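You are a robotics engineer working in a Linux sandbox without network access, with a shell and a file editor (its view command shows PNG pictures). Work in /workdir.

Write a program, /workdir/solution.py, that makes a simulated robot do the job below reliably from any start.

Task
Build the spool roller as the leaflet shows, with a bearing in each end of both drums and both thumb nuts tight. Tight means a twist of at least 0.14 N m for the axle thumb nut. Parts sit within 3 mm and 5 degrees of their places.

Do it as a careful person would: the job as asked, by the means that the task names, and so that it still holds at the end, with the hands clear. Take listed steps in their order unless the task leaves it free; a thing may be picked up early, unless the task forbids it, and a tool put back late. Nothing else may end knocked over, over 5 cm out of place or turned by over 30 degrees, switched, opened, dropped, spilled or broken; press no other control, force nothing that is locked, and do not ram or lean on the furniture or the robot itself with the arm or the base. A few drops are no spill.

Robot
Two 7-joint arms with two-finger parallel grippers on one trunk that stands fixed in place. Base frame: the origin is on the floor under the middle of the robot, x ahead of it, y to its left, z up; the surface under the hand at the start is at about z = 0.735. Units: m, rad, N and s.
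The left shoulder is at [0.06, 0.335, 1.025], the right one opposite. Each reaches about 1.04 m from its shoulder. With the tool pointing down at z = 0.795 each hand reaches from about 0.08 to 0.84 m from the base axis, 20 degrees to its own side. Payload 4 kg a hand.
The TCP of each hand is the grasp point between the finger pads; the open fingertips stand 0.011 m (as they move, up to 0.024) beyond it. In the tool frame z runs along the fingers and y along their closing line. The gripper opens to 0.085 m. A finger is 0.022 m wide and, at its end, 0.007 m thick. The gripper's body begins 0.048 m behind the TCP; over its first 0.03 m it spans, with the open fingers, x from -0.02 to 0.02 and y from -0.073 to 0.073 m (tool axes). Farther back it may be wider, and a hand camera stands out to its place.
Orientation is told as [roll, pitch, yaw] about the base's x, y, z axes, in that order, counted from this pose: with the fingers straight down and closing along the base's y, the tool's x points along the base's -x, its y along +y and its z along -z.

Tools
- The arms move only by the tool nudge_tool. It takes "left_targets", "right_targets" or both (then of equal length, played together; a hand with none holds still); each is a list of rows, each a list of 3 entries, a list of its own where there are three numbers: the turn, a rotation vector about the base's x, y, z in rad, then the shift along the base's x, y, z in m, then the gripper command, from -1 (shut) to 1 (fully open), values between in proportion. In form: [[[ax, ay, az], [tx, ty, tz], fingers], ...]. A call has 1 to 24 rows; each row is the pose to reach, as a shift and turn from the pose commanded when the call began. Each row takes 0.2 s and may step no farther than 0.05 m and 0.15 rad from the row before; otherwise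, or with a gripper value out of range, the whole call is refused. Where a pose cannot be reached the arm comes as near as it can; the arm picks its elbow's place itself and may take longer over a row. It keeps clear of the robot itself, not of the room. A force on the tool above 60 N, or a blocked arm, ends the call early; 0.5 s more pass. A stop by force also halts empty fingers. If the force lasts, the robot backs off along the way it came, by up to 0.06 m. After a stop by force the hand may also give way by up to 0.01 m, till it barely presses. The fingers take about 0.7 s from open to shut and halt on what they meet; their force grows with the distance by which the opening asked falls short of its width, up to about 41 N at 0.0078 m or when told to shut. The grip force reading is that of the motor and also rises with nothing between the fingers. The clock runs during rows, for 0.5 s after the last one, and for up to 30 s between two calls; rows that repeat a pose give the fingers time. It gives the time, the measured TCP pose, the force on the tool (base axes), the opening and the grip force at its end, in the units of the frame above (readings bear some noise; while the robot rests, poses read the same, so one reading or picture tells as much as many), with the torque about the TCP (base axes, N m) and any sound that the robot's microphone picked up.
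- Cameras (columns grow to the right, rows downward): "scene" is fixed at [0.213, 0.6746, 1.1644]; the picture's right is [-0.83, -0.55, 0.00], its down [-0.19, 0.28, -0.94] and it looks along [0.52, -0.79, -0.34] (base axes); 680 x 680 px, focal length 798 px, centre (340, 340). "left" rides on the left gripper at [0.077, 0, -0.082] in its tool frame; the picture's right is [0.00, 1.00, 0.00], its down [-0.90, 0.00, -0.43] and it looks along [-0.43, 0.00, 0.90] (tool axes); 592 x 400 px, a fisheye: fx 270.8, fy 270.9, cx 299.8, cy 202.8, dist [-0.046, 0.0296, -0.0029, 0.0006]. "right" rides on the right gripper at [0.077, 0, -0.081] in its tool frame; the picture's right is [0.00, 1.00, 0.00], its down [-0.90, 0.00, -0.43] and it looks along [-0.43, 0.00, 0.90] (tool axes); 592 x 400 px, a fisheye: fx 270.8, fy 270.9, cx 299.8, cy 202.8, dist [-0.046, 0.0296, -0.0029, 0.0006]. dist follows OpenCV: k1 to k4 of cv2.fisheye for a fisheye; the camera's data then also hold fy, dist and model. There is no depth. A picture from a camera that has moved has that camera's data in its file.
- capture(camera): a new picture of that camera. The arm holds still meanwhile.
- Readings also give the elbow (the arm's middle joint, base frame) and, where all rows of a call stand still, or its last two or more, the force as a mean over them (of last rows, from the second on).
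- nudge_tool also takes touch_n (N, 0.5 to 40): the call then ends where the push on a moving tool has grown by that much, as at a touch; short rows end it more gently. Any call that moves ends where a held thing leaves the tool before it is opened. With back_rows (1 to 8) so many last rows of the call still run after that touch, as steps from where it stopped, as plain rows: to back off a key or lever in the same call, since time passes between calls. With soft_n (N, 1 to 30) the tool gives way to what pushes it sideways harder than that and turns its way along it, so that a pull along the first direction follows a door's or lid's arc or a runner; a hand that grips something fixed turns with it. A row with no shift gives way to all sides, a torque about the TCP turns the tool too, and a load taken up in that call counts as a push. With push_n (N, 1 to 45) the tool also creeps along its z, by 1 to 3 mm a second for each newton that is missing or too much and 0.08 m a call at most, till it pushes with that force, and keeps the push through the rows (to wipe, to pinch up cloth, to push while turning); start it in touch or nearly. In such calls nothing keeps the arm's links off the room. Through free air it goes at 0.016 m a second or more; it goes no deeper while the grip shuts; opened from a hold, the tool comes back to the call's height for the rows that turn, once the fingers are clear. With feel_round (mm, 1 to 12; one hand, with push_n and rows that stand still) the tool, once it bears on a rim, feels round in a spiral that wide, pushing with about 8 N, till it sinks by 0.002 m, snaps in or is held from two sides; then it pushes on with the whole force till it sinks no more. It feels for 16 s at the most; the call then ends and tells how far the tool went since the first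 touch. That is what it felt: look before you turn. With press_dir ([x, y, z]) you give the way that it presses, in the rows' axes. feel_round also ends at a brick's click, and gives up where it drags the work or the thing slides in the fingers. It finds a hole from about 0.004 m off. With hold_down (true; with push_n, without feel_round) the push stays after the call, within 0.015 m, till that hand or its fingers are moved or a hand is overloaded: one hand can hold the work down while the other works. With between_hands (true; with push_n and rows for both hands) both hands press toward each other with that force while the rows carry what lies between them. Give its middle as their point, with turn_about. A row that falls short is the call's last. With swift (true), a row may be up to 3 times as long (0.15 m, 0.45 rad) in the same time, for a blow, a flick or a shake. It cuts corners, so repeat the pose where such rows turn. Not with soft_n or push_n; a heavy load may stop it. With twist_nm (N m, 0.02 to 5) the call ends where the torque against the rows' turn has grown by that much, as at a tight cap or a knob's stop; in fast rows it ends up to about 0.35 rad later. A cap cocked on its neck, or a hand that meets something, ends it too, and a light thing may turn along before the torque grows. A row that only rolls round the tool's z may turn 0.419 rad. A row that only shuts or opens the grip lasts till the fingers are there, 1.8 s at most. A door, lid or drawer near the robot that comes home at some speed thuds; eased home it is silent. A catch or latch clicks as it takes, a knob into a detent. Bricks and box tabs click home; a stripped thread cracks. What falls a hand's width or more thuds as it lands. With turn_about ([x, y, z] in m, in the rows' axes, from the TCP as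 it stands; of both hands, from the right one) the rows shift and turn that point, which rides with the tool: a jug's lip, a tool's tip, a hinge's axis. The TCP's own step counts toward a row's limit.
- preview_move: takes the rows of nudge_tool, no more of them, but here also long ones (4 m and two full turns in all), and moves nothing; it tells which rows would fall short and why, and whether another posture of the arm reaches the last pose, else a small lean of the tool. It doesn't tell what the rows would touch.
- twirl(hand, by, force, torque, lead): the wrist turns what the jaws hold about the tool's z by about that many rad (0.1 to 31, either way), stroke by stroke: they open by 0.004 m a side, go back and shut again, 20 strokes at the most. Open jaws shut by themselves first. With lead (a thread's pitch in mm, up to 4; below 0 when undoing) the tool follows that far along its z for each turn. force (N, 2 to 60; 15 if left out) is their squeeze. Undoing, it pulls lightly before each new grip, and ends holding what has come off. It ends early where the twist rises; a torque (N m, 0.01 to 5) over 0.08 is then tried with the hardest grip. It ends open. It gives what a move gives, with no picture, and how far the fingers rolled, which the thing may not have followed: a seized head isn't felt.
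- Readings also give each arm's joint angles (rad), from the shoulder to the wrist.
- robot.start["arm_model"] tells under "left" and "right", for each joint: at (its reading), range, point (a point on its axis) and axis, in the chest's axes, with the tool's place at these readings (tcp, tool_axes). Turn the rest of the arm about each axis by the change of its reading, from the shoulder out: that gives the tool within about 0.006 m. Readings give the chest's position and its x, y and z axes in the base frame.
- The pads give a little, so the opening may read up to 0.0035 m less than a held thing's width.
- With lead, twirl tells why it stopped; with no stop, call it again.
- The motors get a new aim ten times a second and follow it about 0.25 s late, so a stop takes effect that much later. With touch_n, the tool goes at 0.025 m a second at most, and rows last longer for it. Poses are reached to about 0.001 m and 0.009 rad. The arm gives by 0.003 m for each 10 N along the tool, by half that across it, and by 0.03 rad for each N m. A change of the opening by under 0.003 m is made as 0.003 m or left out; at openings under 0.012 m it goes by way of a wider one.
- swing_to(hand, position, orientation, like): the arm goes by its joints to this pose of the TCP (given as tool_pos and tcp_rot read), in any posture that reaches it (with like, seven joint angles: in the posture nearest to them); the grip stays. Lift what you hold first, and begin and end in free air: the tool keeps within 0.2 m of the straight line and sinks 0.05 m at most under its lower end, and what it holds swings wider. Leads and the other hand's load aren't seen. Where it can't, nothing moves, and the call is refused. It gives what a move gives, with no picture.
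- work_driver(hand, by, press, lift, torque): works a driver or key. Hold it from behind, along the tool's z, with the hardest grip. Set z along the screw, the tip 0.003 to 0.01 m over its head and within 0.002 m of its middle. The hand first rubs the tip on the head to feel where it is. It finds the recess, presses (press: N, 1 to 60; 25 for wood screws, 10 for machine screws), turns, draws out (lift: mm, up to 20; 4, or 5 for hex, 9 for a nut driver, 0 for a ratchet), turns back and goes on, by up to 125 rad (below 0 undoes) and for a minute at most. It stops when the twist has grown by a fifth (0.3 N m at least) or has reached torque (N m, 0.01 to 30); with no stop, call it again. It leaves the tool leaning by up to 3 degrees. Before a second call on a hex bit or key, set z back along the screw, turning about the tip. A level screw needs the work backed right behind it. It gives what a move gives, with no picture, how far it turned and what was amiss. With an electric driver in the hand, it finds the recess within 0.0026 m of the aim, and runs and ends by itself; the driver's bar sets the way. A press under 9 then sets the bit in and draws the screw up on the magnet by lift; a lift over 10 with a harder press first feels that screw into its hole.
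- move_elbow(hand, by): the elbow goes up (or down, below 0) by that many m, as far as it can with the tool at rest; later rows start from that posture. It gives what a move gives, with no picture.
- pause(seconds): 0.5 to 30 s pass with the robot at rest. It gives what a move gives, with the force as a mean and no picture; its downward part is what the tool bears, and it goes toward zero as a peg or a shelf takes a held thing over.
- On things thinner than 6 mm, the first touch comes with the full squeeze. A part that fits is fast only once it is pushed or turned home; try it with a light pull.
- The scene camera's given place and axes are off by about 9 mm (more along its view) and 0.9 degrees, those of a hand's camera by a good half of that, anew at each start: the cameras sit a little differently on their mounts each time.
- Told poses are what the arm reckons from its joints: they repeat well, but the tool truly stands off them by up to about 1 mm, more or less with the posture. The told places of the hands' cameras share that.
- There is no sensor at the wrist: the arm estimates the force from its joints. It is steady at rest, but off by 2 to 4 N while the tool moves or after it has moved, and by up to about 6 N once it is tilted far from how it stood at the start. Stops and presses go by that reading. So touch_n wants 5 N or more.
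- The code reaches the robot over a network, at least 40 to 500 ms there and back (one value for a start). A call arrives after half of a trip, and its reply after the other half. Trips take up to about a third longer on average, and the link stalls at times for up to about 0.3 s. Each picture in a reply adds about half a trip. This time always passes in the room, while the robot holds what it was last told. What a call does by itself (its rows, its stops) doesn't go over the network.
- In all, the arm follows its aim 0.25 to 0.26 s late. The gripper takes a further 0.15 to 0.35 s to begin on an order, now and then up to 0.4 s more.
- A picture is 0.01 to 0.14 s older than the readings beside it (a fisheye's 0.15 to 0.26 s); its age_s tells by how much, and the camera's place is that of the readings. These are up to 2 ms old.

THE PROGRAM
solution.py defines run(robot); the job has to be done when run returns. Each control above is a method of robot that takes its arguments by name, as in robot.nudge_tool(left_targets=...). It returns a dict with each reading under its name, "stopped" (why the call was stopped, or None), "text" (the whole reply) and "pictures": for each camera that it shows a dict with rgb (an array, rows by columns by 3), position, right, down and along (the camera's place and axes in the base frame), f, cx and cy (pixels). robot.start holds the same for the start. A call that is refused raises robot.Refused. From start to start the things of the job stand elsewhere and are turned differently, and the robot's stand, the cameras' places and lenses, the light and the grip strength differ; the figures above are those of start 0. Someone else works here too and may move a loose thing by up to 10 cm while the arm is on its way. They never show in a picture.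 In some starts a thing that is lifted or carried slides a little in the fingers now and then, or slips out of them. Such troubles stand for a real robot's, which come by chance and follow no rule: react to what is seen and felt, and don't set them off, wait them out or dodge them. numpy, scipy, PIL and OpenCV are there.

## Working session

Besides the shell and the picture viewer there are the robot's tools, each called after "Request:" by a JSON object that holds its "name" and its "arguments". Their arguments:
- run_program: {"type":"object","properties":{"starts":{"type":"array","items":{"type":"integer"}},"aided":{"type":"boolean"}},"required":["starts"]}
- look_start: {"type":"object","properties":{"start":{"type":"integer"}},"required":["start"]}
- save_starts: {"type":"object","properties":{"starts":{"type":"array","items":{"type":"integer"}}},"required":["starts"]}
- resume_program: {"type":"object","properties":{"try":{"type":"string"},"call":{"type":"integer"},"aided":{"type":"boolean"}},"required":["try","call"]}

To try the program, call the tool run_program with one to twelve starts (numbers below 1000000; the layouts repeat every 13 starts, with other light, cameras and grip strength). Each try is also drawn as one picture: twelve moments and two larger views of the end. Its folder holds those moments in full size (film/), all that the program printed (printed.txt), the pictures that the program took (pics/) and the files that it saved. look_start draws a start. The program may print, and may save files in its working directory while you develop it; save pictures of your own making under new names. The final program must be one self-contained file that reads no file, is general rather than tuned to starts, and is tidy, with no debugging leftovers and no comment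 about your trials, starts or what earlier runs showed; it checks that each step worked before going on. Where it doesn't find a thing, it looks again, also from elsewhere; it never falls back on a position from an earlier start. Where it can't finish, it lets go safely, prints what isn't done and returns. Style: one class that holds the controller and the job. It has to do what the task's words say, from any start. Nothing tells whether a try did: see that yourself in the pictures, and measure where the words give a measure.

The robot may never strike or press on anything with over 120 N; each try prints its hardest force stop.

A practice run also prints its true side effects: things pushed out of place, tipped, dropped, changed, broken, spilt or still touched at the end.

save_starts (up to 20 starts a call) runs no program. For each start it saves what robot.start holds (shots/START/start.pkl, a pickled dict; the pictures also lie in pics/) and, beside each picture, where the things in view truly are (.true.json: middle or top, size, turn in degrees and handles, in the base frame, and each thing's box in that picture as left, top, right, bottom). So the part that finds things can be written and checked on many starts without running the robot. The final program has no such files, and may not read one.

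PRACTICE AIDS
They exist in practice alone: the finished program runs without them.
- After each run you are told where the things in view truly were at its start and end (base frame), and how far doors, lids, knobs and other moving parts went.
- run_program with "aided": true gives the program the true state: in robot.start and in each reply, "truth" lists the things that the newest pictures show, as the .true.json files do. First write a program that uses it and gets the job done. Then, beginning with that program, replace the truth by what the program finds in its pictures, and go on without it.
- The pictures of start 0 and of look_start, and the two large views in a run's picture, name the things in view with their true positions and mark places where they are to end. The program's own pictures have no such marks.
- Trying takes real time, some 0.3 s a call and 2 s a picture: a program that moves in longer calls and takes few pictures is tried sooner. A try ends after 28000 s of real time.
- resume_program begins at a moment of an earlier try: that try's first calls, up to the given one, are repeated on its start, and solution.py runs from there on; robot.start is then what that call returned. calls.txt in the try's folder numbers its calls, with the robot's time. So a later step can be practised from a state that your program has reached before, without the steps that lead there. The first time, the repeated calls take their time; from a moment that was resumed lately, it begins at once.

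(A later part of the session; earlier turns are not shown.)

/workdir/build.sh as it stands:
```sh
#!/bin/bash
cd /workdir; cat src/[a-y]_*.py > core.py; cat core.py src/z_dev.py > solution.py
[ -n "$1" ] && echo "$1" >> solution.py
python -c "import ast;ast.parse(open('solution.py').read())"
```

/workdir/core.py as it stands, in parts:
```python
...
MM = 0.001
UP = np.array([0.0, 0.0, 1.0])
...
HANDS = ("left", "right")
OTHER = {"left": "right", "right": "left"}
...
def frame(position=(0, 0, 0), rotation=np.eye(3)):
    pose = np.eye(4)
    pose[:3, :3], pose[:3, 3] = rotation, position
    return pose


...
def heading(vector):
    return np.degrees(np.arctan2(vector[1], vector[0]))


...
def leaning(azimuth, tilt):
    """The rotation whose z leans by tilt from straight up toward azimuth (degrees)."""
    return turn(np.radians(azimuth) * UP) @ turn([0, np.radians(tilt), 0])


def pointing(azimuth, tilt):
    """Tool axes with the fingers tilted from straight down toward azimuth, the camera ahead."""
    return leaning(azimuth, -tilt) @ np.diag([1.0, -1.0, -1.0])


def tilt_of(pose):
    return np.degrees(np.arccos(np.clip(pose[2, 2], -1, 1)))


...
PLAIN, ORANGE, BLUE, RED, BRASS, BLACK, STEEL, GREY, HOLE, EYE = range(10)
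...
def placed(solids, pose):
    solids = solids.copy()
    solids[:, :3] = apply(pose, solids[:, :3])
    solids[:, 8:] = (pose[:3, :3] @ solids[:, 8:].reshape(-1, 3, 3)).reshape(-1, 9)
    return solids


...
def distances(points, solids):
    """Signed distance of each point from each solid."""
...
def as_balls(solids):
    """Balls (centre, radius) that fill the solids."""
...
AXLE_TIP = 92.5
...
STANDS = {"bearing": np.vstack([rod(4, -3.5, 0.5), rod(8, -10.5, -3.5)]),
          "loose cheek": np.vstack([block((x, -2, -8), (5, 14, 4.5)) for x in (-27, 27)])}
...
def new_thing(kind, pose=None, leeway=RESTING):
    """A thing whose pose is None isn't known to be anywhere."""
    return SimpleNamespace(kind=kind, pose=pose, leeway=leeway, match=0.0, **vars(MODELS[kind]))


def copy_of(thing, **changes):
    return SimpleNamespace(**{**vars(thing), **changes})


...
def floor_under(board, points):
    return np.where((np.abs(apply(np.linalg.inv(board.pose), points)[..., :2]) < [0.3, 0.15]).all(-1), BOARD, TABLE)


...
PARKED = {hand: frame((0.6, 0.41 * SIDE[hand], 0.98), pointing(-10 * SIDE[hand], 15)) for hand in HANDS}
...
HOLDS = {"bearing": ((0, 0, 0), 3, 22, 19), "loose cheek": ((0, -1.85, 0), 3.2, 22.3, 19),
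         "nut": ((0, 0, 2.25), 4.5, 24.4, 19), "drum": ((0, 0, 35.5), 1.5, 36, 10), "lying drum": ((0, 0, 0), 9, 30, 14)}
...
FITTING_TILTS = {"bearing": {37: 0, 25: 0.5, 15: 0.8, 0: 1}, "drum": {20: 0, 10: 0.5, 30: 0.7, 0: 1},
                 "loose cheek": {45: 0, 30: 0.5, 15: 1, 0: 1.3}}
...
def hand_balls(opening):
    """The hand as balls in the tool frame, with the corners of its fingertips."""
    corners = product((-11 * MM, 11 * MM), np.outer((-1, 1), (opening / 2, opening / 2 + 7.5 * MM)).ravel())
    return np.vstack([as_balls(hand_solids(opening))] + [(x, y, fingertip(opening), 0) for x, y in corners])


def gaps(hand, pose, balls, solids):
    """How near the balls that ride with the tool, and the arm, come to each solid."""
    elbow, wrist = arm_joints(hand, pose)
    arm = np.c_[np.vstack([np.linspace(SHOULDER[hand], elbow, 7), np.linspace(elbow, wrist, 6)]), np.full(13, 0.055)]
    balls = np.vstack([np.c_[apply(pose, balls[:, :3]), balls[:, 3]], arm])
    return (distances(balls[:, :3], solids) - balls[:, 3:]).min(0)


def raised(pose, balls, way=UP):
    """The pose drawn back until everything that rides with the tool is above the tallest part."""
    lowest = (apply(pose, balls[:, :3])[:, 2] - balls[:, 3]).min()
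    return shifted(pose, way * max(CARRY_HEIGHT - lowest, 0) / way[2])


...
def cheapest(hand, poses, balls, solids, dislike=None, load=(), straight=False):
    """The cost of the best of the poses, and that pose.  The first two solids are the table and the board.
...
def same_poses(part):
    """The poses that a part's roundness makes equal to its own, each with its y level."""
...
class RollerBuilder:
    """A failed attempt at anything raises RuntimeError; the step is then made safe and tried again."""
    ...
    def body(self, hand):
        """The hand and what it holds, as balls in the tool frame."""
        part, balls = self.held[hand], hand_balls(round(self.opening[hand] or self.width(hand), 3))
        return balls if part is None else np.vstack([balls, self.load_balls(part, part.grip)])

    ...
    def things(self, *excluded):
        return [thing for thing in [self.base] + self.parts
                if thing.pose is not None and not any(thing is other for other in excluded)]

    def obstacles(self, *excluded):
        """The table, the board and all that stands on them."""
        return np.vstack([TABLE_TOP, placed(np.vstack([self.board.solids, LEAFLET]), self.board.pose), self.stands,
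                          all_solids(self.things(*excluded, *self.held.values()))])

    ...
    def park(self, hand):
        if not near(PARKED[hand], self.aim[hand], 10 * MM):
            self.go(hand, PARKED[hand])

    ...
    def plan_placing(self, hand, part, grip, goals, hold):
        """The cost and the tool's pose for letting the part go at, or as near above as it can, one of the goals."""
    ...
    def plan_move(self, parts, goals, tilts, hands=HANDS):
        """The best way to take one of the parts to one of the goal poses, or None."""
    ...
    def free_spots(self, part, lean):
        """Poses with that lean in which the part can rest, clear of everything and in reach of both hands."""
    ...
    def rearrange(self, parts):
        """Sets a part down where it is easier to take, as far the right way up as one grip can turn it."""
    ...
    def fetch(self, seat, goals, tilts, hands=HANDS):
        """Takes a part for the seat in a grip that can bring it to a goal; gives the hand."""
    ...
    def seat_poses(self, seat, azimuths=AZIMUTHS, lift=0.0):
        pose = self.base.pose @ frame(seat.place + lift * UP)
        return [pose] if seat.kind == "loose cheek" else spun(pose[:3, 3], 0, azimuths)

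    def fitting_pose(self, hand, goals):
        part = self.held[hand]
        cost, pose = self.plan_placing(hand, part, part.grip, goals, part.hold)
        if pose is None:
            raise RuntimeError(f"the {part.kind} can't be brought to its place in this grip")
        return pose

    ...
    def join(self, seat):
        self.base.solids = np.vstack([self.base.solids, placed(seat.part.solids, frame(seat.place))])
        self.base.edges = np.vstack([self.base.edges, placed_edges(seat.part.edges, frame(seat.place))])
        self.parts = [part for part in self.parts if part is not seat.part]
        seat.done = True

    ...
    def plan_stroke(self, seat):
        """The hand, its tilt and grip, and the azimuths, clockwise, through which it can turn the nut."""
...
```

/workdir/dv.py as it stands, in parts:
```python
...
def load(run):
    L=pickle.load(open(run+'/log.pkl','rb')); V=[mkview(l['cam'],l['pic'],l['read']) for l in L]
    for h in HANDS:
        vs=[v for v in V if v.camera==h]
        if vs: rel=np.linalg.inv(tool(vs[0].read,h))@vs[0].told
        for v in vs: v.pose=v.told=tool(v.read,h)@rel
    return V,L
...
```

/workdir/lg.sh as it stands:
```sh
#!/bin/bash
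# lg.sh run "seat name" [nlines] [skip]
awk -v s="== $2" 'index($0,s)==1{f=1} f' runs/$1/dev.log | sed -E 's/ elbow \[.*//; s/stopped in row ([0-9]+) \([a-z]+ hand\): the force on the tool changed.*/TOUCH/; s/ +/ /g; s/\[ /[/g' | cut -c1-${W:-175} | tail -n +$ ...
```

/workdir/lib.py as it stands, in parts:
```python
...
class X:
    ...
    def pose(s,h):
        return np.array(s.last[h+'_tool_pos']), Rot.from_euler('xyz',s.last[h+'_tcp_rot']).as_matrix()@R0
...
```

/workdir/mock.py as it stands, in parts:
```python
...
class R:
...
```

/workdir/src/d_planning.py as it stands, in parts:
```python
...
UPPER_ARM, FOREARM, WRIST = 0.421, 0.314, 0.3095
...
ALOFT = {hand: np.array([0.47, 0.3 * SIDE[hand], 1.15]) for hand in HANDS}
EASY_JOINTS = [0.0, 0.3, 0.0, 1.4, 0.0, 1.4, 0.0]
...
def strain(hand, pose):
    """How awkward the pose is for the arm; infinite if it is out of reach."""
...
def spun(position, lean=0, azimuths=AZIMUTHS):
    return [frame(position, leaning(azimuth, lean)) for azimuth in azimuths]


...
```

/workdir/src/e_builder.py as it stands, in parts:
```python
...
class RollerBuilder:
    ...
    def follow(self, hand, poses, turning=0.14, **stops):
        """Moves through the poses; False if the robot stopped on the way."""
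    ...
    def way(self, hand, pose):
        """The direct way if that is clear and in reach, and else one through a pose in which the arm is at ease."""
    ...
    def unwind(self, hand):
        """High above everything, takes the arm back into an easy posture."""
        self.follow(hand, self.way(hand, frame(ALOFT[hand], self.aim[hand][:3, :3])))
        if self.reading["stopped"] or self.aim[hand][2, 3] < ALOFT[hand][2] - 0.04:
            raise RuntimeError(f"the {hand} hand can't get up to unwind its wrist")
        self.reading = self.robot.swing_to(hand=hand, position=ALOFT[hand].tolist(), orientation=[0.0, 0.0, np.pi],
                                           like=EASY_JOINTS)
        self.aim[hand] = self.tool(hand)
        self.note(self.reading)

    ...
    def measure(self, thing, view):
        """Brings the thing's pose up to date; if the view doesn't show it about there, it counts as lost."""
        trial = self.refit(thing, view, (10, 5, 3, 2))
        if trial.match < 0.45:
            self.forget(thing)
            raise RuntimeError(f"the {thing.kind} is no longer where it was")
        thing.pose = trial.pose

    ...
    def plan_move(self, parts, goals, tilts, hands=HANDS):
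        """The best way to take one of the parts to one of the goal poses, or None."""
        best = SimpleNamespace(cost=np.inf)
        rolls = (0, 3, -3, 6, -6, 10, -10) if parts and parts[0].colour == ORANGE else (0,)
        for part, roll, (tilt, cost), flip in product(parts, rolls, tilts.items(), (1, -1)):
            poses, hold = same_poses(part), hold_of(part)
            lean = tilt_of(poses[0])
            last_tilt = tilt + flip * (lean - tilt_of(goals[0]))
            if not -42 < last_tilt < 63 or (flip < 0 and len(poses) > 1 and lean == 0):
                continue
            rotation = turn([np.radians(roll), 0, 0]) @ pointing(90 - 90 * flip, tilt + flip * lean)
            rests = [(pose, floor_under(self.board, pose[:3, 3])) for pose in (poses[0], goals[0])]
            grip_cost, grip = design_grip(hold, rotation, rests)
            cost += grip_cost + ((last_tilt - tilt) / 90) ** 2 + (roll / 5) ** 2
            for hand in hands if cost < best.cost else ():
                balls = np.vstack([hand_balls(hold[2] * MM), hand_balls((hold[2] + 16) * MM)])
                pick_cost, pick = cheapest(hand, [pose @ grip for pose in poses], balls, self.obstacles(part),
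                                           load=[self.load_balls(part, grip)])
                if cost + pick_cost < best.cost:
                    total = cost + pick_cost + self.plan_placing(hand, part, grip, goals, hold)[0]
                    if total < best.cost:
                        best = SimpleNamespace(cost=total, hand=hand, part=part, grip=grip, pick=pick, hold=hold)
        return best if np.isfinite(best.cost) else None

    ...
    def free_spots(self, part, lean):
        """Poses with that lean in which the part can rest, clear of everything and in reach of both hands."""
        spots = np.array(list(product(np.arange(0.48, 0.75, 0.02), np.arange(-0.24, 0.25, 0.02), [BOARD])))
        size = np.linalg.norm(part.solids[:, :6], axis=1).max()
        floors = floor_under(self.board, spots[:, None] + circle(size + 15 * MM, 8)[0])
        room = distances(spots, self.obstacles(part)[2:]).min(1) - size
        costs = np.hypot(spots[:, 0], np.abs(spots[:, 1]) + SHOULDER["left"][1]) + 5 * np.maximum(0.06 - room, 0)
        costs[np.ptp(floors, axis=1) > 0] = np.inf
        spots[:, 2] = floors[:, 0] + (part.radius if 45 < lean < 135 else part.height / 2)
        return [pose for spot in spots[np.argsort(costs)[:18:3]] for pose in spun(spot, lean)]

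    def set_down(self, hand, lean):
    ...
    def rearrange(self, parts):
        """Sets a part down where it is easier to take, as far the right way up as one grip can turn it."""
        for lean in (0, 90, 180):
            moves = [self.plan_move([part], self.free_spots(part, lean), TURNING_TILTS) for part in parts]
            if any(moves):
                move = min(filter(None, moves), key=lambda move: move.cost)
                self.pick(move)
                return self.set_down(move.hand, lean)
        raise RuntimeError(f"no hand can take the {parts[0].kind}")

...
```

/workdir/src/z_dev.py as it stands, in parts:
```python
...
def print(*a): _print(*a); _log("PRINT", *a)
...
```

```bash
cd /workdir && W=150 ./lg.sh 018_start17 "upper bearing 2" 2000 | grep -E "PRINT|plan|adopt|MISS|set_down|stroke|==" | tail -n +33 | head -90
```

```text
 plan 0.0s None
 plan 0.0s None
 plan 0.6s bearing left cost 0.26 [0.5012 0.2173 0.7648] az -63 tilt -10 point [-0. 0. 19.]
 583.8 set_down l [0.5017 0.2184 0.7644] az -60 tilt -11 err [0. 0.8 1.1] 0.005 w 21.2 f 28 F [0.8, -0.2, 3.2] Tz 0.20 
 adopt bearing match 0.86 at [0.4996 0.2212 0.7464] lean 89.5 yaw -74.6 TRUE err [-0.4 0.2 0.4] tilt 90 yaw 30.0
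 plan 0.0s None
 plan 0.0s None
 plan 0.6s bearing left cost 0.26 [0.5011 0.2183 0.7651] az -62 tilt -10 point [-0. 0. 19.]
 633.4 set_down l [0.5011 0.2175 0.7645] az -60 tilt -11 err [-0.4 0.1 1. ] 0.009 w 21.2 f 28 F [-0.9, 1.2, 5.4] Tz 0.09 
 adopt bearing match 0.83 at [0.4996 0.2208 0.746 ] lean 88.2 yaw -63.8 TRUE err [-0.4 -0.2 0. ] tilt 90 yaw 30.0
 plan 0.0s None
 plan 0.0s None
 plan 0.6s bearing left cost 0.26 [0.5011 0.2179 0.7647] az -63 tilt -10 point [0. 0. 19.]
 682.9 set_down l [0.4815 0.2371 0.7618] az -60 tilt -12 err [-0.1 0.4 -0.8] 0.004 w 21.2 f 28 F [0.6, 0.0, -0.1] Tz 0.15 
 adopt bearing match 0.80 at [0.4797 0.2395 0.7454] lean 89.0 yaw -87.9 TRUE err [-0.3 0.5 -0.6] tilt 90 yaw 30.0
PRINT upper bearing 2: no grip brings a bearing to its place
 plan 0.0s None
 plan 0.0s None
 plan 0.4s bearing left cost 0.22 [0.4816 0.2367 0.7641] az -57 tilt -10 point [-0. 0. 19.]
 739.0 set_down l [0.5019 0.217 0.764 ] az -60 tilt -11 err [-0.3 -0.1 0.2] 0.004 w 21.2 f 27 F [0.5, 1.5, 1.5] Tz 0.18 
 adopt bearing match 0.82 at [0.5002 0.2199 0.7462] lean 88.1 yaw -60.6 TRUE err [0.2 -0.1 0.2] tilt 90 yaw 30.0
 plan 0.0s None
 plan 0.0s None
 plan 0.4s bearing left cost 0.27 [0.5017 0.2169 0.7649] az -64 tilt -10 point [-0. 0. 19.]
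 790.1 set_down l [0.4804 0.2359 0.7644] az -60 tilt -12 err [-1. -0.8 0.8] 0.007 w 21.2 f 28 F [0.7, 0.4, 0.3] Tz 0.20 TOUCH
 adopt bearing match 0.81 at [0.4772 0.2402 0.7451] lean 88.3 yaw -80.4 TRUE err [-0.8 0.2 -0.9] tilt 90 yaw 30.0
 plan 0.0s None
 plan 0.0s None
 plan 0.3s bearing left cost 0.25 [0.4789 0.2373 0.7638] az -60 tilt -10 point [0. 0. 19.]
 845.8 set_down l [0.4818 0.236 0.7625] az -60 tilt -12 err [-0.3 -0.3 -0.1] 0.003 w 21.2 f 28 F [-1.5, 0.2, 0.8] Tz 0.07 
 adopt bearing match 0.78 at [0.4787 0.2394 0.7456] lean 86.6 yaw -54.0 TRUE err [-0.3 0.4 -0.4] tilt 90 yaw 30.0
 plan 0.0s None
 plan 0.0s None
 plan 0.3s bearing left cost 0.22 [0.4805 0.2366 0.7643] az -57 tilt -10 point [-0. 0. 19.]
 899.4 set_down l [0.4813 0.2361 0.7633] az -60 tilt -14 err [-0.3 -0.1 0.3] 0.010 w 21.2 f 28 F [1.9, 0.5, 0.6] Tz 0.28 TOUCH
 adopt bearing match 0.83 at [0.4781 0.2402 0.7455] lean 87.8 yaw -65.6 TRUE err [-0.9 0.2 -0.5] tilt 90 yaw 30.0
PRINT upper bearing 2: no grip brings a bearing to its place
 plan 0.0s None
 plan 0.0s None
 plan 0.4s bearing left cost 0.23 [0.4798 0.2374 0.7642] az -58 tilt -10 point [0. 0. 19.]
 954.3 set_down l [0.481 0.2362 0.7634] az -60 tilt -12 err [-0.2 -0.1 0.5] 0.001 w 21.2 f 28 F [3.9, -1.4, 3.6] Tz 0.40 
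 adopt bearing match 0.82 at [0.4786 0.2397 0.745 ] lean 86.0 yaw -60.3 TRUE err [-0.4 0.7 -1. ] tilt 90 yaw 30.0
 plan 0.0s None
 plan 0.0s None
 plan 0.4s bearing left cost 0.25 [0.4802 0.2369 0.7637] az -60 tilt -10 point [0. 0. 19.]
 1008.4 set_down l [0.482 0.2368 0.7621] az -60 tilt -14 err [-0.1 0.5 -0.7] 0.004 w 13.7 f 2 F [-0.9, -1.0, -1.4] Tz 0.19 
PRINT upper bearing 2: the bearing didn't stay where it was put
 adopt axle cheek match 0.89 at [0.7299 -0.0684 0.7495] lean 0.0 yaw 90.0 TRUE err [-0.1 0.6 0. ] tilt 0 yaw 90.0
 adopt loose cheek match 0.88 at [0.61 -0.0689 0.7585] lean 0.0 yaw 90.2 TRUE err [-0. 1.1 0.5] tilt 0 yaw 90.0
 adopt nut match 0.93 at [0.8429 -0.2043 0.753 ] lean 0.0 yaw 0.2 TRUE err [0.9 0.7 0. ] tilt 0 yaw -102.0
 adopt nut match 0.92 at [0.6894 0.0526 0.753 ] lean 0.0 yaw 1.0 TRUE err [-0.6 0.6 0. ] tilt 0 yaw 90.0
 adopt bearing match 0.94 at [0.4906 0.2222 0.7385] lean 0.0 yaw -0.0 TRUE err [-0.4 0.2 0.5] tilt 0 yaw -27.0
 plan 0.9s bearing left cost 7.07 [0.4906 0.2247 0.7627] az -90 tilt 25 point [-8. 0. 23.]
PRINT upper bearing 2: in place
== loose cheek
 plan 1.1s loose cheek right cost 2.60 [0.6119 -0.0784 0.775 ] az 90 tilt 30 point [-0. 0. 19.]
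PRINT loose cheek: in place
== thumb nut 1
 stroke right 0 168 -132
 adopt nut match 0.94 at [0.8422 -0.2038 0.753 ] lean 0.0 yaw 0.7 TRUE err [0.2 1.2 0. ] tilt 0 yaw -102.0
 adopt nut match 0.92 at [0.6896 0.0524 0.753 ] lean 0.0 yaw -0.5 TRUE err [-0.4 0.4 0. ] tilt 0 yaw 90.0
 plan 0.0s None
 plan 0.3s nut right cost 0.31 [0.8343 -0.2059 0.7736] az 15 tilt 30 point [-2. 0. 20.]
 plan 0.7s nut right cost 0.35 [0.6852 0.0499 0.7736] az 30 tilt 20 point [-1.5 0. 19. ]
 1255.0 set_down r [0.6521 -0.2007 0.7734] az 15 tilt 30 err [-0.3 0.7 0.9] 0.003 w 24.8 f 28 F [-3.6, 1.8, 3.1] Tz 0.02 
 adopt nut match 0.93 at [0.66 -0.1983 0.753 ] lean 0.0 yaw 0.7 TRUE err [0. 0.7 0. ] tilt 0 yaw -102.0
 plan 0.0s nut right cost 3.75 [0.66 -0.1983 0.7742] az 15 tilt 0 point [0. 0. 19.]
 MISSED nut match 0.00 at [0.6603 -0.1984 0.753 ] lean 0.0 yaw 15.0 moved [0. 0. 0.] [0. 0. 0.] TRUE err [53.3 6.6 0. ] tilt 0 yaw -101.0
PRINT thumb nut 1: the nut is no longer where it was
 adopt nut match 0.91 at [0.6066 -0.2051 0.753 ] lean 0.0 yaw -1.6 TRUE err [-0.4 -0.1 0. ] tilt 0 yaw -101.0
 stroke right 0 168 -132
 adopt nut match 0.93 at [0.6066 -0.2049 0.753 ] lean 0.0 yaw -3.3 TRUE err [-0.4 0.1 0. ] tilt 0 yaw -101.0
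 adopt nut match 0.93 at [0.6895 0.0524 0.753 ] lean 0.0 yaw 1.8 TRUE err [-0.5 0.4 0. ] tilt 0 yaw 90.0
 plan 0.0s nut right cost 3.75 [0.6066 -0.2049 0.7742] az 15 tilt 0 point [0. 0. 19.]
PRINT thumb nut 1: the nut slipped out of the right hand
 adopt axle cheek match 0.85 at [0.7306 -0.0678 0.7495] lean 0.0 yaw 89.9 TRUE err [0.6 1.2 0. ] tilt 0 yaw 90.0
 adopt nut match 0.92 at [0.6896 0.0528 0.753 ] lean 0.0 yaw -0.0 TRUE err [-0.4 0.8 0. ] tilt 0 yaw 90.0
 adopt nut match 0.91 at [0.6105 -0.3096 0.753 ] lean 0.0 yaw 0.4 TRUE err [1.5 0.4 0. ] tilt 0 yaw -81.0
 stroke right 0 168 -132
 adopt nut match 0.91 at [0.6096 -0.3094 0.753 ] lean 0.0 yaw 0.4 TRUE err [0.6 0.6 0. ] tilt 0 yaw -81.0
 adopt nut match 0.92 at [0.6896 0.0526 0.753 ] lean 0.0 yaw -1.2 TRUE err [-0.4 0.6 0. ] tilt 0 yaw 90.0
 plan 0.0s nut right cost 3.76 [0.6096 -0.3094 0.7742] az 0 tilt 0 point [0. 0. 19.]
PRINT thumb nut 1: in place
== thumb nut 2
 stroke left 20 32 -88
 adopt nut match 0.93 at [0.6896 0.0528 0.753 ] lean 0.0 yaw -2.3 TRUE err [-0.4 0.8 0. ] tilt 0 yaw 90.0
 plan 0.0s nut left cost 2.34 [0.6852 0.0553 0.7736] az -30 tilt 20 point [-1.5 0. 19. ]
PRINT thumb nut 2: the nut slipped out of the left hand
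 adopt nut match 0.94 at [0.6867 0.0547 0.753 ] lean 0.0 yaw -1.5 TRUE err [-0.3 0.7 0. ] tilt 0 yaw 111.0
 stroke left 20 32 -88
```

```bash
cd /workdir && for s in 17 18 24; do grep -E "twists|== thumb|PRINT th" runs/018_start$s/dev.log | awk '/== thumb nut 1/{f=1} f' | tr -s ' ' | awk '/twists/{printf "%d ", $3*100; next} {print "\n" $0}' ; done | grep -v "^$" | cut -c1-700
```

```text
== thumb nut 1
PRINT thumb nut 1: the nut is no longer where it was
PRINT thumb nut 1: the nut slipped out of the right hand
2 -2 -1 7 8 10 9 -2 -3 -2 -4 -1 -2 -2 -2 2 -1 1 -1 3 -1 2 2 0 1 -2 1 1 2 0 2 2 2 3 5 3 4 30 20 35 40 33 28 30 33 19 23 27 35 35 18 8 15 13 14 12 10 15 7 12 21 19 
PRINT thumb nut 1: in place
== thumb nut 2
PRINT thumb nut 2: the nut slipped out of the left hand
PRINT thumb nut 2: the nut slipped out of the left hand
5 -10 7 13 0 2 2 2 1 0 1 0 1 -1 -2 -1 4 -1 -1 -2 5 8 8 6 0 1 4 3 7 7 0 3 5 13 0 1 2 3 2 1 2 1 1 2 3 2 5 9 4 0 5 2 -2 -2 -2 0 -3 4 28 15 32 42 47 42 43 42 36 28 28 24 28 11 17 26 33 26 32 32 37 33 28 25 28 
PRINT thumb nut 2: in place
== thumb nut 1
1 2 7 4 10 9 7 -2 -2 -2 -1 -2 -3 -2 -3 2 5 1 1 5 3 2 3 0 1 0 1 0 -2 3 -3 3 2 3 5 5 5 18 26 38 35 44 36 42 38 38 35 31 37 45 13 26 23 27 30 30 27 22 17 13 25 33 
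PRINT thumb nut 1: in place
== thumb nut 2
1 6 5 0 0 0 0 1 0 4 0 1 0 1 6 3 5 2 0 2 1 2 2 -2 -1 -1 0 0 -1 0 0 -1 -1 0 1 1 3 28 26 35 38 36 31 30 27 23 33 36 55 51 20 26 22 21 20 16 15 4 12 22 32 34 
PRINT thumb nut 2: in place
== thumb nut 1
0 5 3 8 2 3 1 10 12 12 10 11 10 8 11 3 2 14 -1 0 0 0 -1 0 0 0 -1 0 1 1 5 6 0 -1 -2 -3 -3 -2 7 7 8 11 9 11 9 10 -10 -6 31 24 34 35 30 39 34 31 27 24 19 19 23 21 28 49 63 63 60 56 52 45 42 43 50 
PRINT thumb nut 1: in place
== thumb nut 2
-3 -1 -1 -1 -1 -2 2 -4 -4 -4 -3 -3 -1 -3 -2 0 4 0 -1 5 4 3 1 3 6 10 2 6 8 10 5 2 5 5 5 2 11 36 5 6 23 32 48 56 55 56 48 39 28 16 9 20 23 28 41 51 56 49 42 40 32 27 
PRINT thumb nut 2: in place
```

```bash
cd /workdir && cat mock.py && python - <<'EOF'
p='src/e_builder.py'; s=open(p).read()
def rep(a,b):
    global s
    assert s.count(a)==1,(a,s.count(a))
    s=s.replace(a,b)
rep('''        self.follow(hand, self.way(hand, frame(ALOFT[hand], self.aim[hand][:3, :3])))
        if self.reading["stopped"] or self.aim[hand][2, 3] < ALOFT[hand][2] - 0.04:
''','''        axes = self.aim[hand][:3, :3]
        self.follow(hand, self.way(hand, frame(ALOFT[hand] + WRIST * (UP + axes[:, 2]), axes)))
        if self.reading["stopped"] or self.aim[hand][2, 3] < ALOFT[hand][2] - 0.05:
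''')
rep('''        if trial.match < 0.45:
''','''        if trial.match < 0.45 and trial.expected.sum() > 10:
''')
rep('''            rests = [(pose, floor_under(self.board, pose[:3, 3])) for pose in (poses[0], goals[0])]
''','''            rests = [(pose, floor_under(self.board, pose[:3, 3]) - drop) for pose, drop in ((poses[0], 0), (goals[0], 4 * MM))]
''')
rep('''        for lean in (0, 90, 180):
''','''        for lean in {"nut": (0, 90, 180), "loose cheek": (0,)}.get(parts[0].kind, (0, 180, 90)):
''')
rep('''        return [pose for spot in spots[np.argsort(costs)[:18:3]] for pose in spun(spot, lean)]
''','''        poses = [pose for spot in spots[np.argsort(costs)[:18:3]] for pose in spun(spot, lean)]
        return [pose for pose in poses if lean != 90 or min(strain(hand, pose @ FROM_TOP) for hand in HANDS) < 1.5]
''')
rep('''        """Poses with that lean in which the part can rest, clear of everything and in reach of both hands."""
''','''        """Poses with that lean in which the part can rest, clear of everything and easy to take again."""
''')
open(p,'w').write(s)
p='src/d_planning.py'; s=open(p).read()
rep('''EASY_JOINTS''','''FROM_TOP = frame(rotation=pointing(180, -40))
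EASY_JOINTS''')
open(p,'w').write(s)
EOF
./build.sh
```

```text
import pickle, sys, numpy as np
import core
from core import *
np.set_printoptions(suppress=True, precision=4, linewidth=200)
class _U(pickle.Unpickler):
    pass
def shots(run): return pickle.load(open(f'runs/{run}/shots.pkl','rb'))
class R:
    class Refused(Exception): pass
def builder(run, k=-1):
    S=shots(run); s=S[k]
    r=R(); r.start=pickle.load(open('shots/0/start.pkl','rb'))
    b=RollerBuilder(r); b.board=new_thing('board', s['board'])
    b.base=s['things'][0]; b.parts=s['things'][1:]
    b.mount[s['hand']]=s['mount']
    for p in b.parts:
        if p.stand and abs(p.pose[2,3]-BOARD-p.height/2-p.stand)<1e-3: b.stands=np.vstack([b.stands,placed(STANDS[p.kind],p.pose)])
    return b,S
def ptxt(hand,T):
    if T is None: return None
    az = azimuth_of(hand, T); d = turn(np.radians(az) * UP)[:, 0]
    return "%s az %.0f tilt %.0f" % (np.round(T[:3, 3], 4), az, np.degrees(np.arctan2(T[:3, 2] @ d, -T[2, 2])))
```

```bash
cd /workdir && cat > t30.py <<'EOF'
"""kinematic test of fetch for dropped parts"""
import sys, time, collections
from mock import *
class Kin(RollerBuilder):
    def tool(self, hand): return self.aim[hand] if hasattr(self,'aim') else RollerBuilder.tool(self,hand)
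    def width(self, hand): return self.opening[hand] or (self.held[hand].hold[2]*MM if self.held[hand] is not None else 0.02)
    def follow(self, hand, poses, turning=0.14, **stops):
        if poses: self.aim[hand]=poses[-1]
        p=self.held[hand]
        if p is not None: p.pose=self.aim[hand]@np.linalg.inv(p.grip)
        return True
    def go(self, hand, pose): self.follow(hand, self.way(hand,pose))
    def travel(self, hand, pose):
        if self.steadying != OTHER[hand]: self.park(OTHER[hand])
        self.go(hand,pose)
    def look(self, hand): return None
    def measure(self, thing, view): pass
    def grasp(self, hand, width, what): self.opening[hand]=0
    def examine(self, thing, pose, views=()):
        lean=90*round(tilt_of(pose)/90)
        if thing.kind!='nut' and lean==180: lean=0
        z=floor_under(self.board,pose[:3,3])+(thing.radius if lean==90 else thing.height/2)
        self.steps.append('%d(%.0fmm)'%(lean,(pose[2,3]-z)*1e3))
        thing.pose=frame(np.r_[pose[:2,3],z], pose[:3,:3] if thing.colour==ORANGE else leaning(heading(pose[:3,2]),lean)); return True
def scene(run, stage):
    S=shots(run); s=S[12]
    r=R(); r.start=pickle.load(open('shots/0/start.pkl','rb'))
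    b=Kin(r); b.board=new_thing('board', s['board']); b.base=copy_of(s['things'][0]); parts=[copy_of(t) for t in s['things'][1:]]
    b.parts=parts; b.aim=dict(PARKED); b.opening={h:0.04 for h in HANDS}
    for p in parts:
        if p.stand: b.stands=np.vstack([b.stands,placed(STANDS[p.kind],p.pose)])
    for seat in b.seats:
        if seat.name==stage: break
        seat.part=[p for p in b.parts if p.kind==seat.kind][0]; b.join(seat)
    return b,seat
rng=np.random.default_rng(int(sys.argv[3]) if len(sys.argv)>3 else 0)
stage=sys.argv[1]; N=int(sys.argv[2]); res=collections.Counter()
for run in ('018_start18','018_start17','018_start24'):
    import mock; _S=shots(run); shots=lambda r,_S=_S:_S
    for n in range(N):
        b,seat=scene(run,stage); b.steps=[]
        same=[p for p in b.parts if p.kind==seat.kind]; part=same[0]; b.parts=[p for p in b.parts if p.kind!=seat.kind or p is part]
        while True:
            xy=b.board.pose[:2,3]+rng.uniform(-1,1,2)*(0.2,0.33); az=rng.uniform(0,360)
            lean=rng.choice({'nut':[0,90,180,61,110],'bearing':[0,0,90,90,25,50],'drum':[90,90,0],'loose cheek':[0]}[seat.kind])
            h=part.radius*abs(np.sin(np.radians(lean)))+part.height/2*abs(np.cos(np.radians(lean)))
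            part.pose=frame(np.r_[xy,floor_under(b.board,np.r_[xy,0])+h],leaning(az,lean))
            balls=as_balls(placed(part.solids,part.pose))
            if (distances(balls[:,:3],b.obstacles(part))-balls[:,3:]).min()>-0.3*MM: break
        p0=part.pose; t=time.process_time()
        try:
            if seat.kind=='nut':
                st=b.plan_stroke(seat); goals=b.seat_poses(seat, st.azimuths[:3], (AXLE_TIP + 7) * MM - seat.place[2])
                hand=b.fetch(seat,goals,{st.tilt:0},[st.hand])
            else:
                goals=b.seat_poses(seat); hand=b.fetch(seat,goals,FITTING_TILTS[seat.kind])
            b.travel(hand,raised(b.fitting_pose(hand,goals),b.body(hand))); out='ok'
        except RuntimeError as e: out=str(e)
        res[(lean,out,len(b.steps))]+=1
        if out!='ok' or len(b.steps)>2: print(run[-2:],np.round(p0[:3,3],3),'az %.0f lean %d'%(az,lean),b.steps,out,'room %.0f'%(1e3*(distances(balls[:,:3],b.obstacles(part)[2:])-balls[:,3:]).min()),'%.1fs'%(time.process_time()-t))
    shots=mock.shots
for k in sorted(res): print(k,res[k])
EOF
(python t30.py "upper bearing 2" 25 > v/o1.txt 2>&1 &) ; python t30.py "thumb nut 2" 25 > v/o2.txt 2>&1; sleep 20; cat v/o1.txt v/o2.txt
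```

```text
18 [0.838 0.209 0.754] az 86 lean 25 [] no hand can take the bearing room 16 0.1s
18 [ 0.528 -0.089  0.746] az 54 lean 50 [] no hand can take the bearing room 14 0.4s
18 [0.685 0.215 0.754] az 83 lean 25 [] no hand can take the bearing room 12 0.3s
18 [ 0.705 -0.03   0.757] az 223 lean 50 [] no hand can take the bearing room 8 0.2s
18 [0.704 0.039 0.754] az 283 lean 25 [] no hand can take the bearing room 15 0.3s
18 [ 0.72  -0.018  0.754] az 335 lean 25 [] no hand can take the bearing room 24 0.3s
18 [0.798 0.095 0.75 ] az 10 lean 0 [] no hand can take the bearing room 3 1.1s
17 [ 0.867 -0.357  0.746] az 303 lean 90 [] no hand can take the bearing room 137 0.2s
17 [0.794 0.167 0.757] az 89 lean 50 [] no hand can take the bearing room 46 0.1s
17 [0.552 0.041 0.754] az 257 lean 25 [] no hand can take the bearing room 7 0.5s
17 [0.531 0.247 0.746] az 206 lean 90 [] no hand can take the bearing room 83 0.4s
24 [ 0.773 -0.043  0.757] az 293 lean 50 [] no hand can take the bearing room 13 0.2s
24 [0.622 0.286 0.746] az 351 lean 50 [] no hand can take the bearing room 104 0.1s
24 [0.798 0.103 0.757] az 106 lean 90 [] no hand can take the bearing room 6 0.1s
24 [0.769 0.007 0.754] az 80 lean 25 [] no hand can take the bearing room 6 0.2s
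(np.int64(0), 'no hand can take the bearing', 0) 1
(np.int64(0), 'ok', 0) 28
(np.int64(25), 'no hand can take the bearing', 0) 6
(np.int64(25), 'ok', 1) 9
(np.int64(50), 'no hand can take the bearing', 0) 5
(np.int64(50), 'ok', 1) 11
(np.int64(90), 'no hand can take the bearing', 0) 3
(np.int64(90), 'ok', 1) 12
18 [0.838 0.209 0.76 ] az 86 lean 61 [] no hand can take the nut room 17 0.6s
18 [ 0.705 -0.03   0.76 ] az 223 lean 110 [] no hand can take the nut room 7 0.8s
18 [0.704 0.039 0.76 ] az 283 lean 61 [] no hand can take the nut room 16 0.7s
18 [0.826 0.299 0.758] az 96 lean 90 [] no hand can take the nut room 58 0.6s
18 [ 0.72  -0.018  0.76 ] az 335 lean 61 [] no hand can take the nut room 25 0.7s
17 [0.794 0.167 0.76 ] az 89 lean 110 [] no hand can take the nut room 47 0.2s
17 [0.552 0.041 0.76 ] az 257 lean 110 [] no hand can take the nut room 7 0.5s
17 [ 0.679 -0.066  0.758] az 284 lean 90 [] no hand can take the nut room 30 0.6s
24 [0.648 0.292 0.747] az 66 lean 90 ['0(3mm)', '0(-1mm)', '0(-1mm)', '0(-1mm)'] no grip brings a nut to its place room 119 1.9s
24 [ 0.773 -0.043  0.76 ] az 293 lean 110 ['180(3mm)', '90(2mm)', '0(2mm)', '0(-1mm)'] no grip brings a nut to its place room 12 1.7s
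24 [0.694 0.072 0.76 ] az 329 lean 110 ['90(-1mm)', '90(-1mm)', '90(-1mm)', '90(-1mm)'] no grip brings a nut to its place room 62 1.9s
24 [0.769 0.167 0.76 ] az 116 lean 61 ['0(2mm)', '0(-1mm)', '0(-1mm)', '0(-1mm)'] no grip brings a nut to its place room 36 1.4s
24 [ 0.543 -0.121  0.76 ] az 150 lean 61 ['0(-1mm)', '0(-1mm)', '0(-1mm)', '0(-1mm)'] no grip brings a nut to its place room 44 1.6s
24 [0.751 0.202 0.753] az 50 lean 0 ['0(-1mm)', '0(-1mm)', '0(-1mm)', '0(-1mm)'] no grip brings a nut to its place room 49 1.5s
24 [0.734 0.181 0.753] az 353 lean 0 ['0(-1mm)', '0(-1mm)', '0(-1mm)', '0(-1mm)'] no grip brings a nut to its place room 64 1.4s
24 [0.622 0.286 0.749] az 351 lean 110 [] no hand can take the nut room 103 0.5s
24 [0.654 0.137 0.753] az 329 lean 0 ['0(-1mm)', '0(-1mm)', '0(-1mm)', '0(-1mm)'] no grip brings a nut to its place room 36 1.5s
24 [0.76  0.016 0.758] az 34 lean 90 ['90(-1mm)', '90(-1mm)', '90(-1mm)', '90(-1mm)'] no grip brings a nut to its place room 9 2.3s
24 [ 0.482 -0.046  0.747] az 154 lean 90 ['0(3mm)', '0(-1mm)', '0(-1mm)', '0(-1mm)'] no grip brings a nut to its place room 109 1.4s
24 [0.726 0.183 0.76 ] az 323 lean 110 ['90(-1mm)', '90(-1mm)', '90(-1mm)', '90(-1mm)'] no grip brings a nut to its place room 74 1.9s
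24 [ 0.783 -0.009  0.753] az 293 lean 180 ['90(1mm)', '0(2mm)', '0(-1mm)', '0(-1mm)'] no grip brings a nut to its place room 16 1.5s
24 [0.504 0.119 0.76 ] az 101 lean 110 ['90(-1mm)', '0(3mm)', '0(-1mm)', '0(-1mm)'] no grip brings a nut to its place room 64 1.5s
24 [0.798 0.012 0.753] az 174 lean 0 ['0(-1mm)', '0(-1mm)', '0(-1mm)', '0(-1mm)'] no grip brings a nut to its place room 5 2.3s
24 [0.585 0.262 0.758] az 72 lean 90 ['0(3mm)', '0(-1mm)', '0(-1mm)', '0(-1mm)'] no grip brings a nut to its place room 83 1.4s
24 [ 0.462 -0.253  0.742] az 318 lean 180 ['90(-1mm)', '0(2mm)', '0(-1mm)', '0(-1mm)'] no grip brings a nut to its place room 124 1.3s
24 [0.769 0.007 0.76 ] az 80 lean 61 ['90(-1mm)', '90(-1mm)', '90(-1mm)', '90(-1mm)'] no grip brings a nut to its place room 9 2.6s
24 [0.458 0.11  0.742] az 258 lean 180 ['90(2mm)', '0(2mm)', '0(-1mm)', '0(-1mm)'] no grip brings a nut to its place room 107 1.7s
24 [0.711 0.043 0.76 ] az 27 lean 61 ['90(-1mm)', '0(3mm)', '0(-1mm)', '0(-1mm)'] no grip brings a nut to its place room 33 2.1s
(np.int64(0), 'no grip brings a nut to its place', 4) 4
(np.int64(0), 'ok', 0) 4
(np.int64(0), 'ok', 1) 12
(np.int64(61), 'no grip brings a nut to its place', 4) 4
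(np.int64(61), 'no hand can take the nut', 0) 3
(np.int64(61), 'ok', 1) 8
(np.int64(90), 'no grip brings a nut to its place', 4) 4
(np.int64(90), 'no hand can take the nut', 0) 2
(np.int64(90), 'ok', 1) 3
(np.int64(90), 'ok', 2) 1
(np.int64(110), 'no grip brings a nut to its place', 4) 4
(np.int64(110), 'no hand can take the nut', 0) 4
(np.int64(110), 'ok', 2) 11
(np.int64(180), 'no grip brings a nut to its place', 4) 3
(np.int64(180), 'ok', 2) 8
```

```bash
cd /workdir && cat > t31.py <<'EOF'
import sys; sys.argv=['x','thumb nut 2','0']
exec(open('t30.py').read())
b,seat=scene('018_start24','thumb nut 2'); b.steps=[]
part=[p for p in b.parts if p.kind=='nut'][0]
st=b.plan_stroke(seat); print(st.hand,st.tilt,np.round(st.azimuths))
goals=b.seat_poses(seat, st.azimuths[:3], (AXLE_TIP + 7) * MM - seat.place[2])
print(goals[0][:3,3], part.pose[:3,3], b.base.pose[:3,3])
print(b.plan_placing(st.hand,part,st.grip,goals,HOLDS['nut']))
for g in goals: print(strain(st.hand,g@st.grip), gaps(st.hand,g@st.grip,hand_balls(0.0364),b.obstacles(part)).min(), gaps(st.hand,g@st.grip,hand_balls(0.0244),b.obstacles(part)).min())
for p in b.free_spots(part,0)[::24]: print(p[:3,3])
print([(np.round(p[:2,3],2).tolist(), round(heading(p[:3,2]))) for p in b.free_spots(part,90)])
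EOF
python t31.py
```

```text
right 0 [ 174.  164.  154.  144.  134.  124.  114.  104.   94.   84.   74.   64.   54.   44.   34.   24.   14.    4.   -6.  -16.  -26.  -36.  -46.  -56.  -66.  -76.  -86.  -96. -106. -116. -126.]
[ 0.6199 -0.0804  0.849 ] [ 0.6726 -0.0661  0.753 ] [ 0.6199 -0.0304  0.7495]
(np.float64(2.279507419145113), array([[-0.9022,  0.4312,  0.    ,  0.6199],
       [ 0.4312,  0.9022,  0.    , -0.0804],
       [ 0.    ,  0.    , -1.    ,  0.8703],
       [ 0.    ,  0.    ,  0.    ,  1.    ]]))
2.777777287706438 0.011390298291411895 0.010249828229339413
2.4197526290198375 0.01139003047210491 0.010249790376677038
2.0864193283579286 0.011390000924036282 0.010249861460245514
[ 0.54  -0.02   0.753]
[0.54  0.02  0.753]
[0.54  0.22  0.753]
[ 0.54  -0.1    0.753]
[0.54  0.2   0.753]
[0.7   0.1   0.753]
[([0.54, -0.02], 60), ([0.54, -0.02], 75), ([0.54, -0.02], 90), ([0.54, -0.02], 105), ([0.54, -0.02], 120), ([0.54, -0.02], 165), ([0.54, -0.02], 180), ([0.54, -0.02], -105), ([0.54, -0.02], -90), ([0.54, -0.02], -75), ([0.54, -0.02], -60), ([0.54, 0.02], 60), ([0.54, 0.02], 75), ([0.54, 0.02], 90), ([0.54, 0.02], 105), ([0.54, 0.02], 180), ([0.54, 0.02], -165), ([0.54, 0.02], -120), ([0.54, 0.02], -105), ([0.54, 0.02], -90), ([0.54, 0.02], -75), ([0.54, 0.02], -60), ([0.54, 0.22], 90), ([0.54, 0.22], 105), ([0.54, 0.22], -135), ([0.54, 0.22], -120), ([0.54, 0.22], -105), ([0.54, 0.22], -90), ([0.54, 0.22], -75), ([0.54, -0.1], 60), ([0.54, -0.1], 75), ([0.54, -0.1], 90), ([0.54, -0.1], 105), ([0.54, -0.1], 120), ([0.54, -0.1], 135), ([0.54, -0.1], 150), ([0.54, -0.1], 165), ([0.54, -0.1], -105), ([0.54, -0.1], -90), ([0.54, -0.1], -75), ([0.54, 0.2], 90), ([0.54, 0.2], 105), ([0.54, 0.2], -135), ([0.54, 0.2], -120), ([0.54, 0.2], -105), ([0.54, 0.2], -90), ([0.54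, 0.2], -75), ([0.7, 0.1], 90), ([0.7, 0.1], 105), ([0.7, 0.1], 120), ([0.7, 0.1], 135), ([0.7, 0.1], 150), ([0.7, 0.1], 165), ([0.7, 0.1], 180), ([0.7, 0.1], -165), ([0.7, 0.1], -150), ([0.7, 0.1], -135), ([0.7, 0.1], -120), ([0.7, 0.1], -105), ([0.7, 0.1], -90)]
```

```bash
cd /workdir && cat >> t31.py <<'EOF'
part.pose=frame((0.54,-0.02,0.753))
m=b.plan_move([part],goals,{0:0},['right']); print(m and m.cost)
print(b.plan_move([part],goals,{st.tilt:0},[st.hand]))
hold=HOLDS['nut']; balls = np.vstack([hand_balls(hold[2] * MM), hand_balls((hold[2] + 16) * MM)])
print(cheapest('right',[p@st.grip for p in same_poses(part)],balls,b.obstacles(part))[0])
print([ (t.kind,np.round(t.pose[:3,3],3)) for t in b.things()])
EOF
python t31.py | tail -4 | cut -c1-400
```

```text
       [ 0.    ,  0.    , -1.    ,  0.7742],
       [ 0.    ,  0.    ,  0.    ,  1.    ]]), hold=((0, 0, 2.25), 4.5, 24.4, 19))
0.178176742249768
[('axle cheek', array([ 0.62, -0.03,  0.75])), ('nut', array([ 0.54 , -0.02 ,  0.753]))]
```

```bash
cd /workdir && cat > t31.py <<'EOF'
import sys; sys.argv=['x','thumb nut 2','0']
exec(open('t30.py').read())
for xy in ((0.751,0.202),(0.654,0.137)):
    b,seat=scene('018_start24','thumb nut 2'); b.steps=[]
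    part=[p for p in b.parts if p.kind=='nut'][0]
    part.pose=frame((*xy,0.753))
    st=b.plan_stroke(seat); print(st.hand,st.tilt,np.round(st.azimuths))
    goals=b.seat_poses(seat, st.azimuths[:3], (AXLE_TIP + 7) * MM - seat.place[2])
    for k in range(2):
        m=b.plan_move([part],goals,{st.tilt:0},[st.hand]); print(part.pose[:3,3], m and m.cost, b.plan_placing(st.hand,part,st.grip,goals,HOLDS['nut'])[0])
        b.rearrange([part])
EOF
python t31.py
```

```text
right 0 [ 174.  164.  154.  144.  134.  124.  114.  104.   94.   84.   74.   64.   54.   44.   34.   24.   14.    4.   -6.  -16.  -26.  -36.  -46.  -56.  -66.  -76.  -86.  -96. -106. -116. -126.]
[0.751 0.202 0.753] None 2.279507419145113
[0.7   0.1   0.753] None 2.279507419145113
right 0 [ 174.  164.  154.  144.  134.  124.  114.  104.   94.   84.   74.   64.   54.   44.   34.   24.   14.    4.   -6.  -16.  -26.  -36.  -46.  -56.  -66.  -76.  -86.  -96. -106. -116. -126.]
[0.654 0.137 0.753] None 2.279507419145113
[0.54  0.2   0.753] None 2.279507419145113
```

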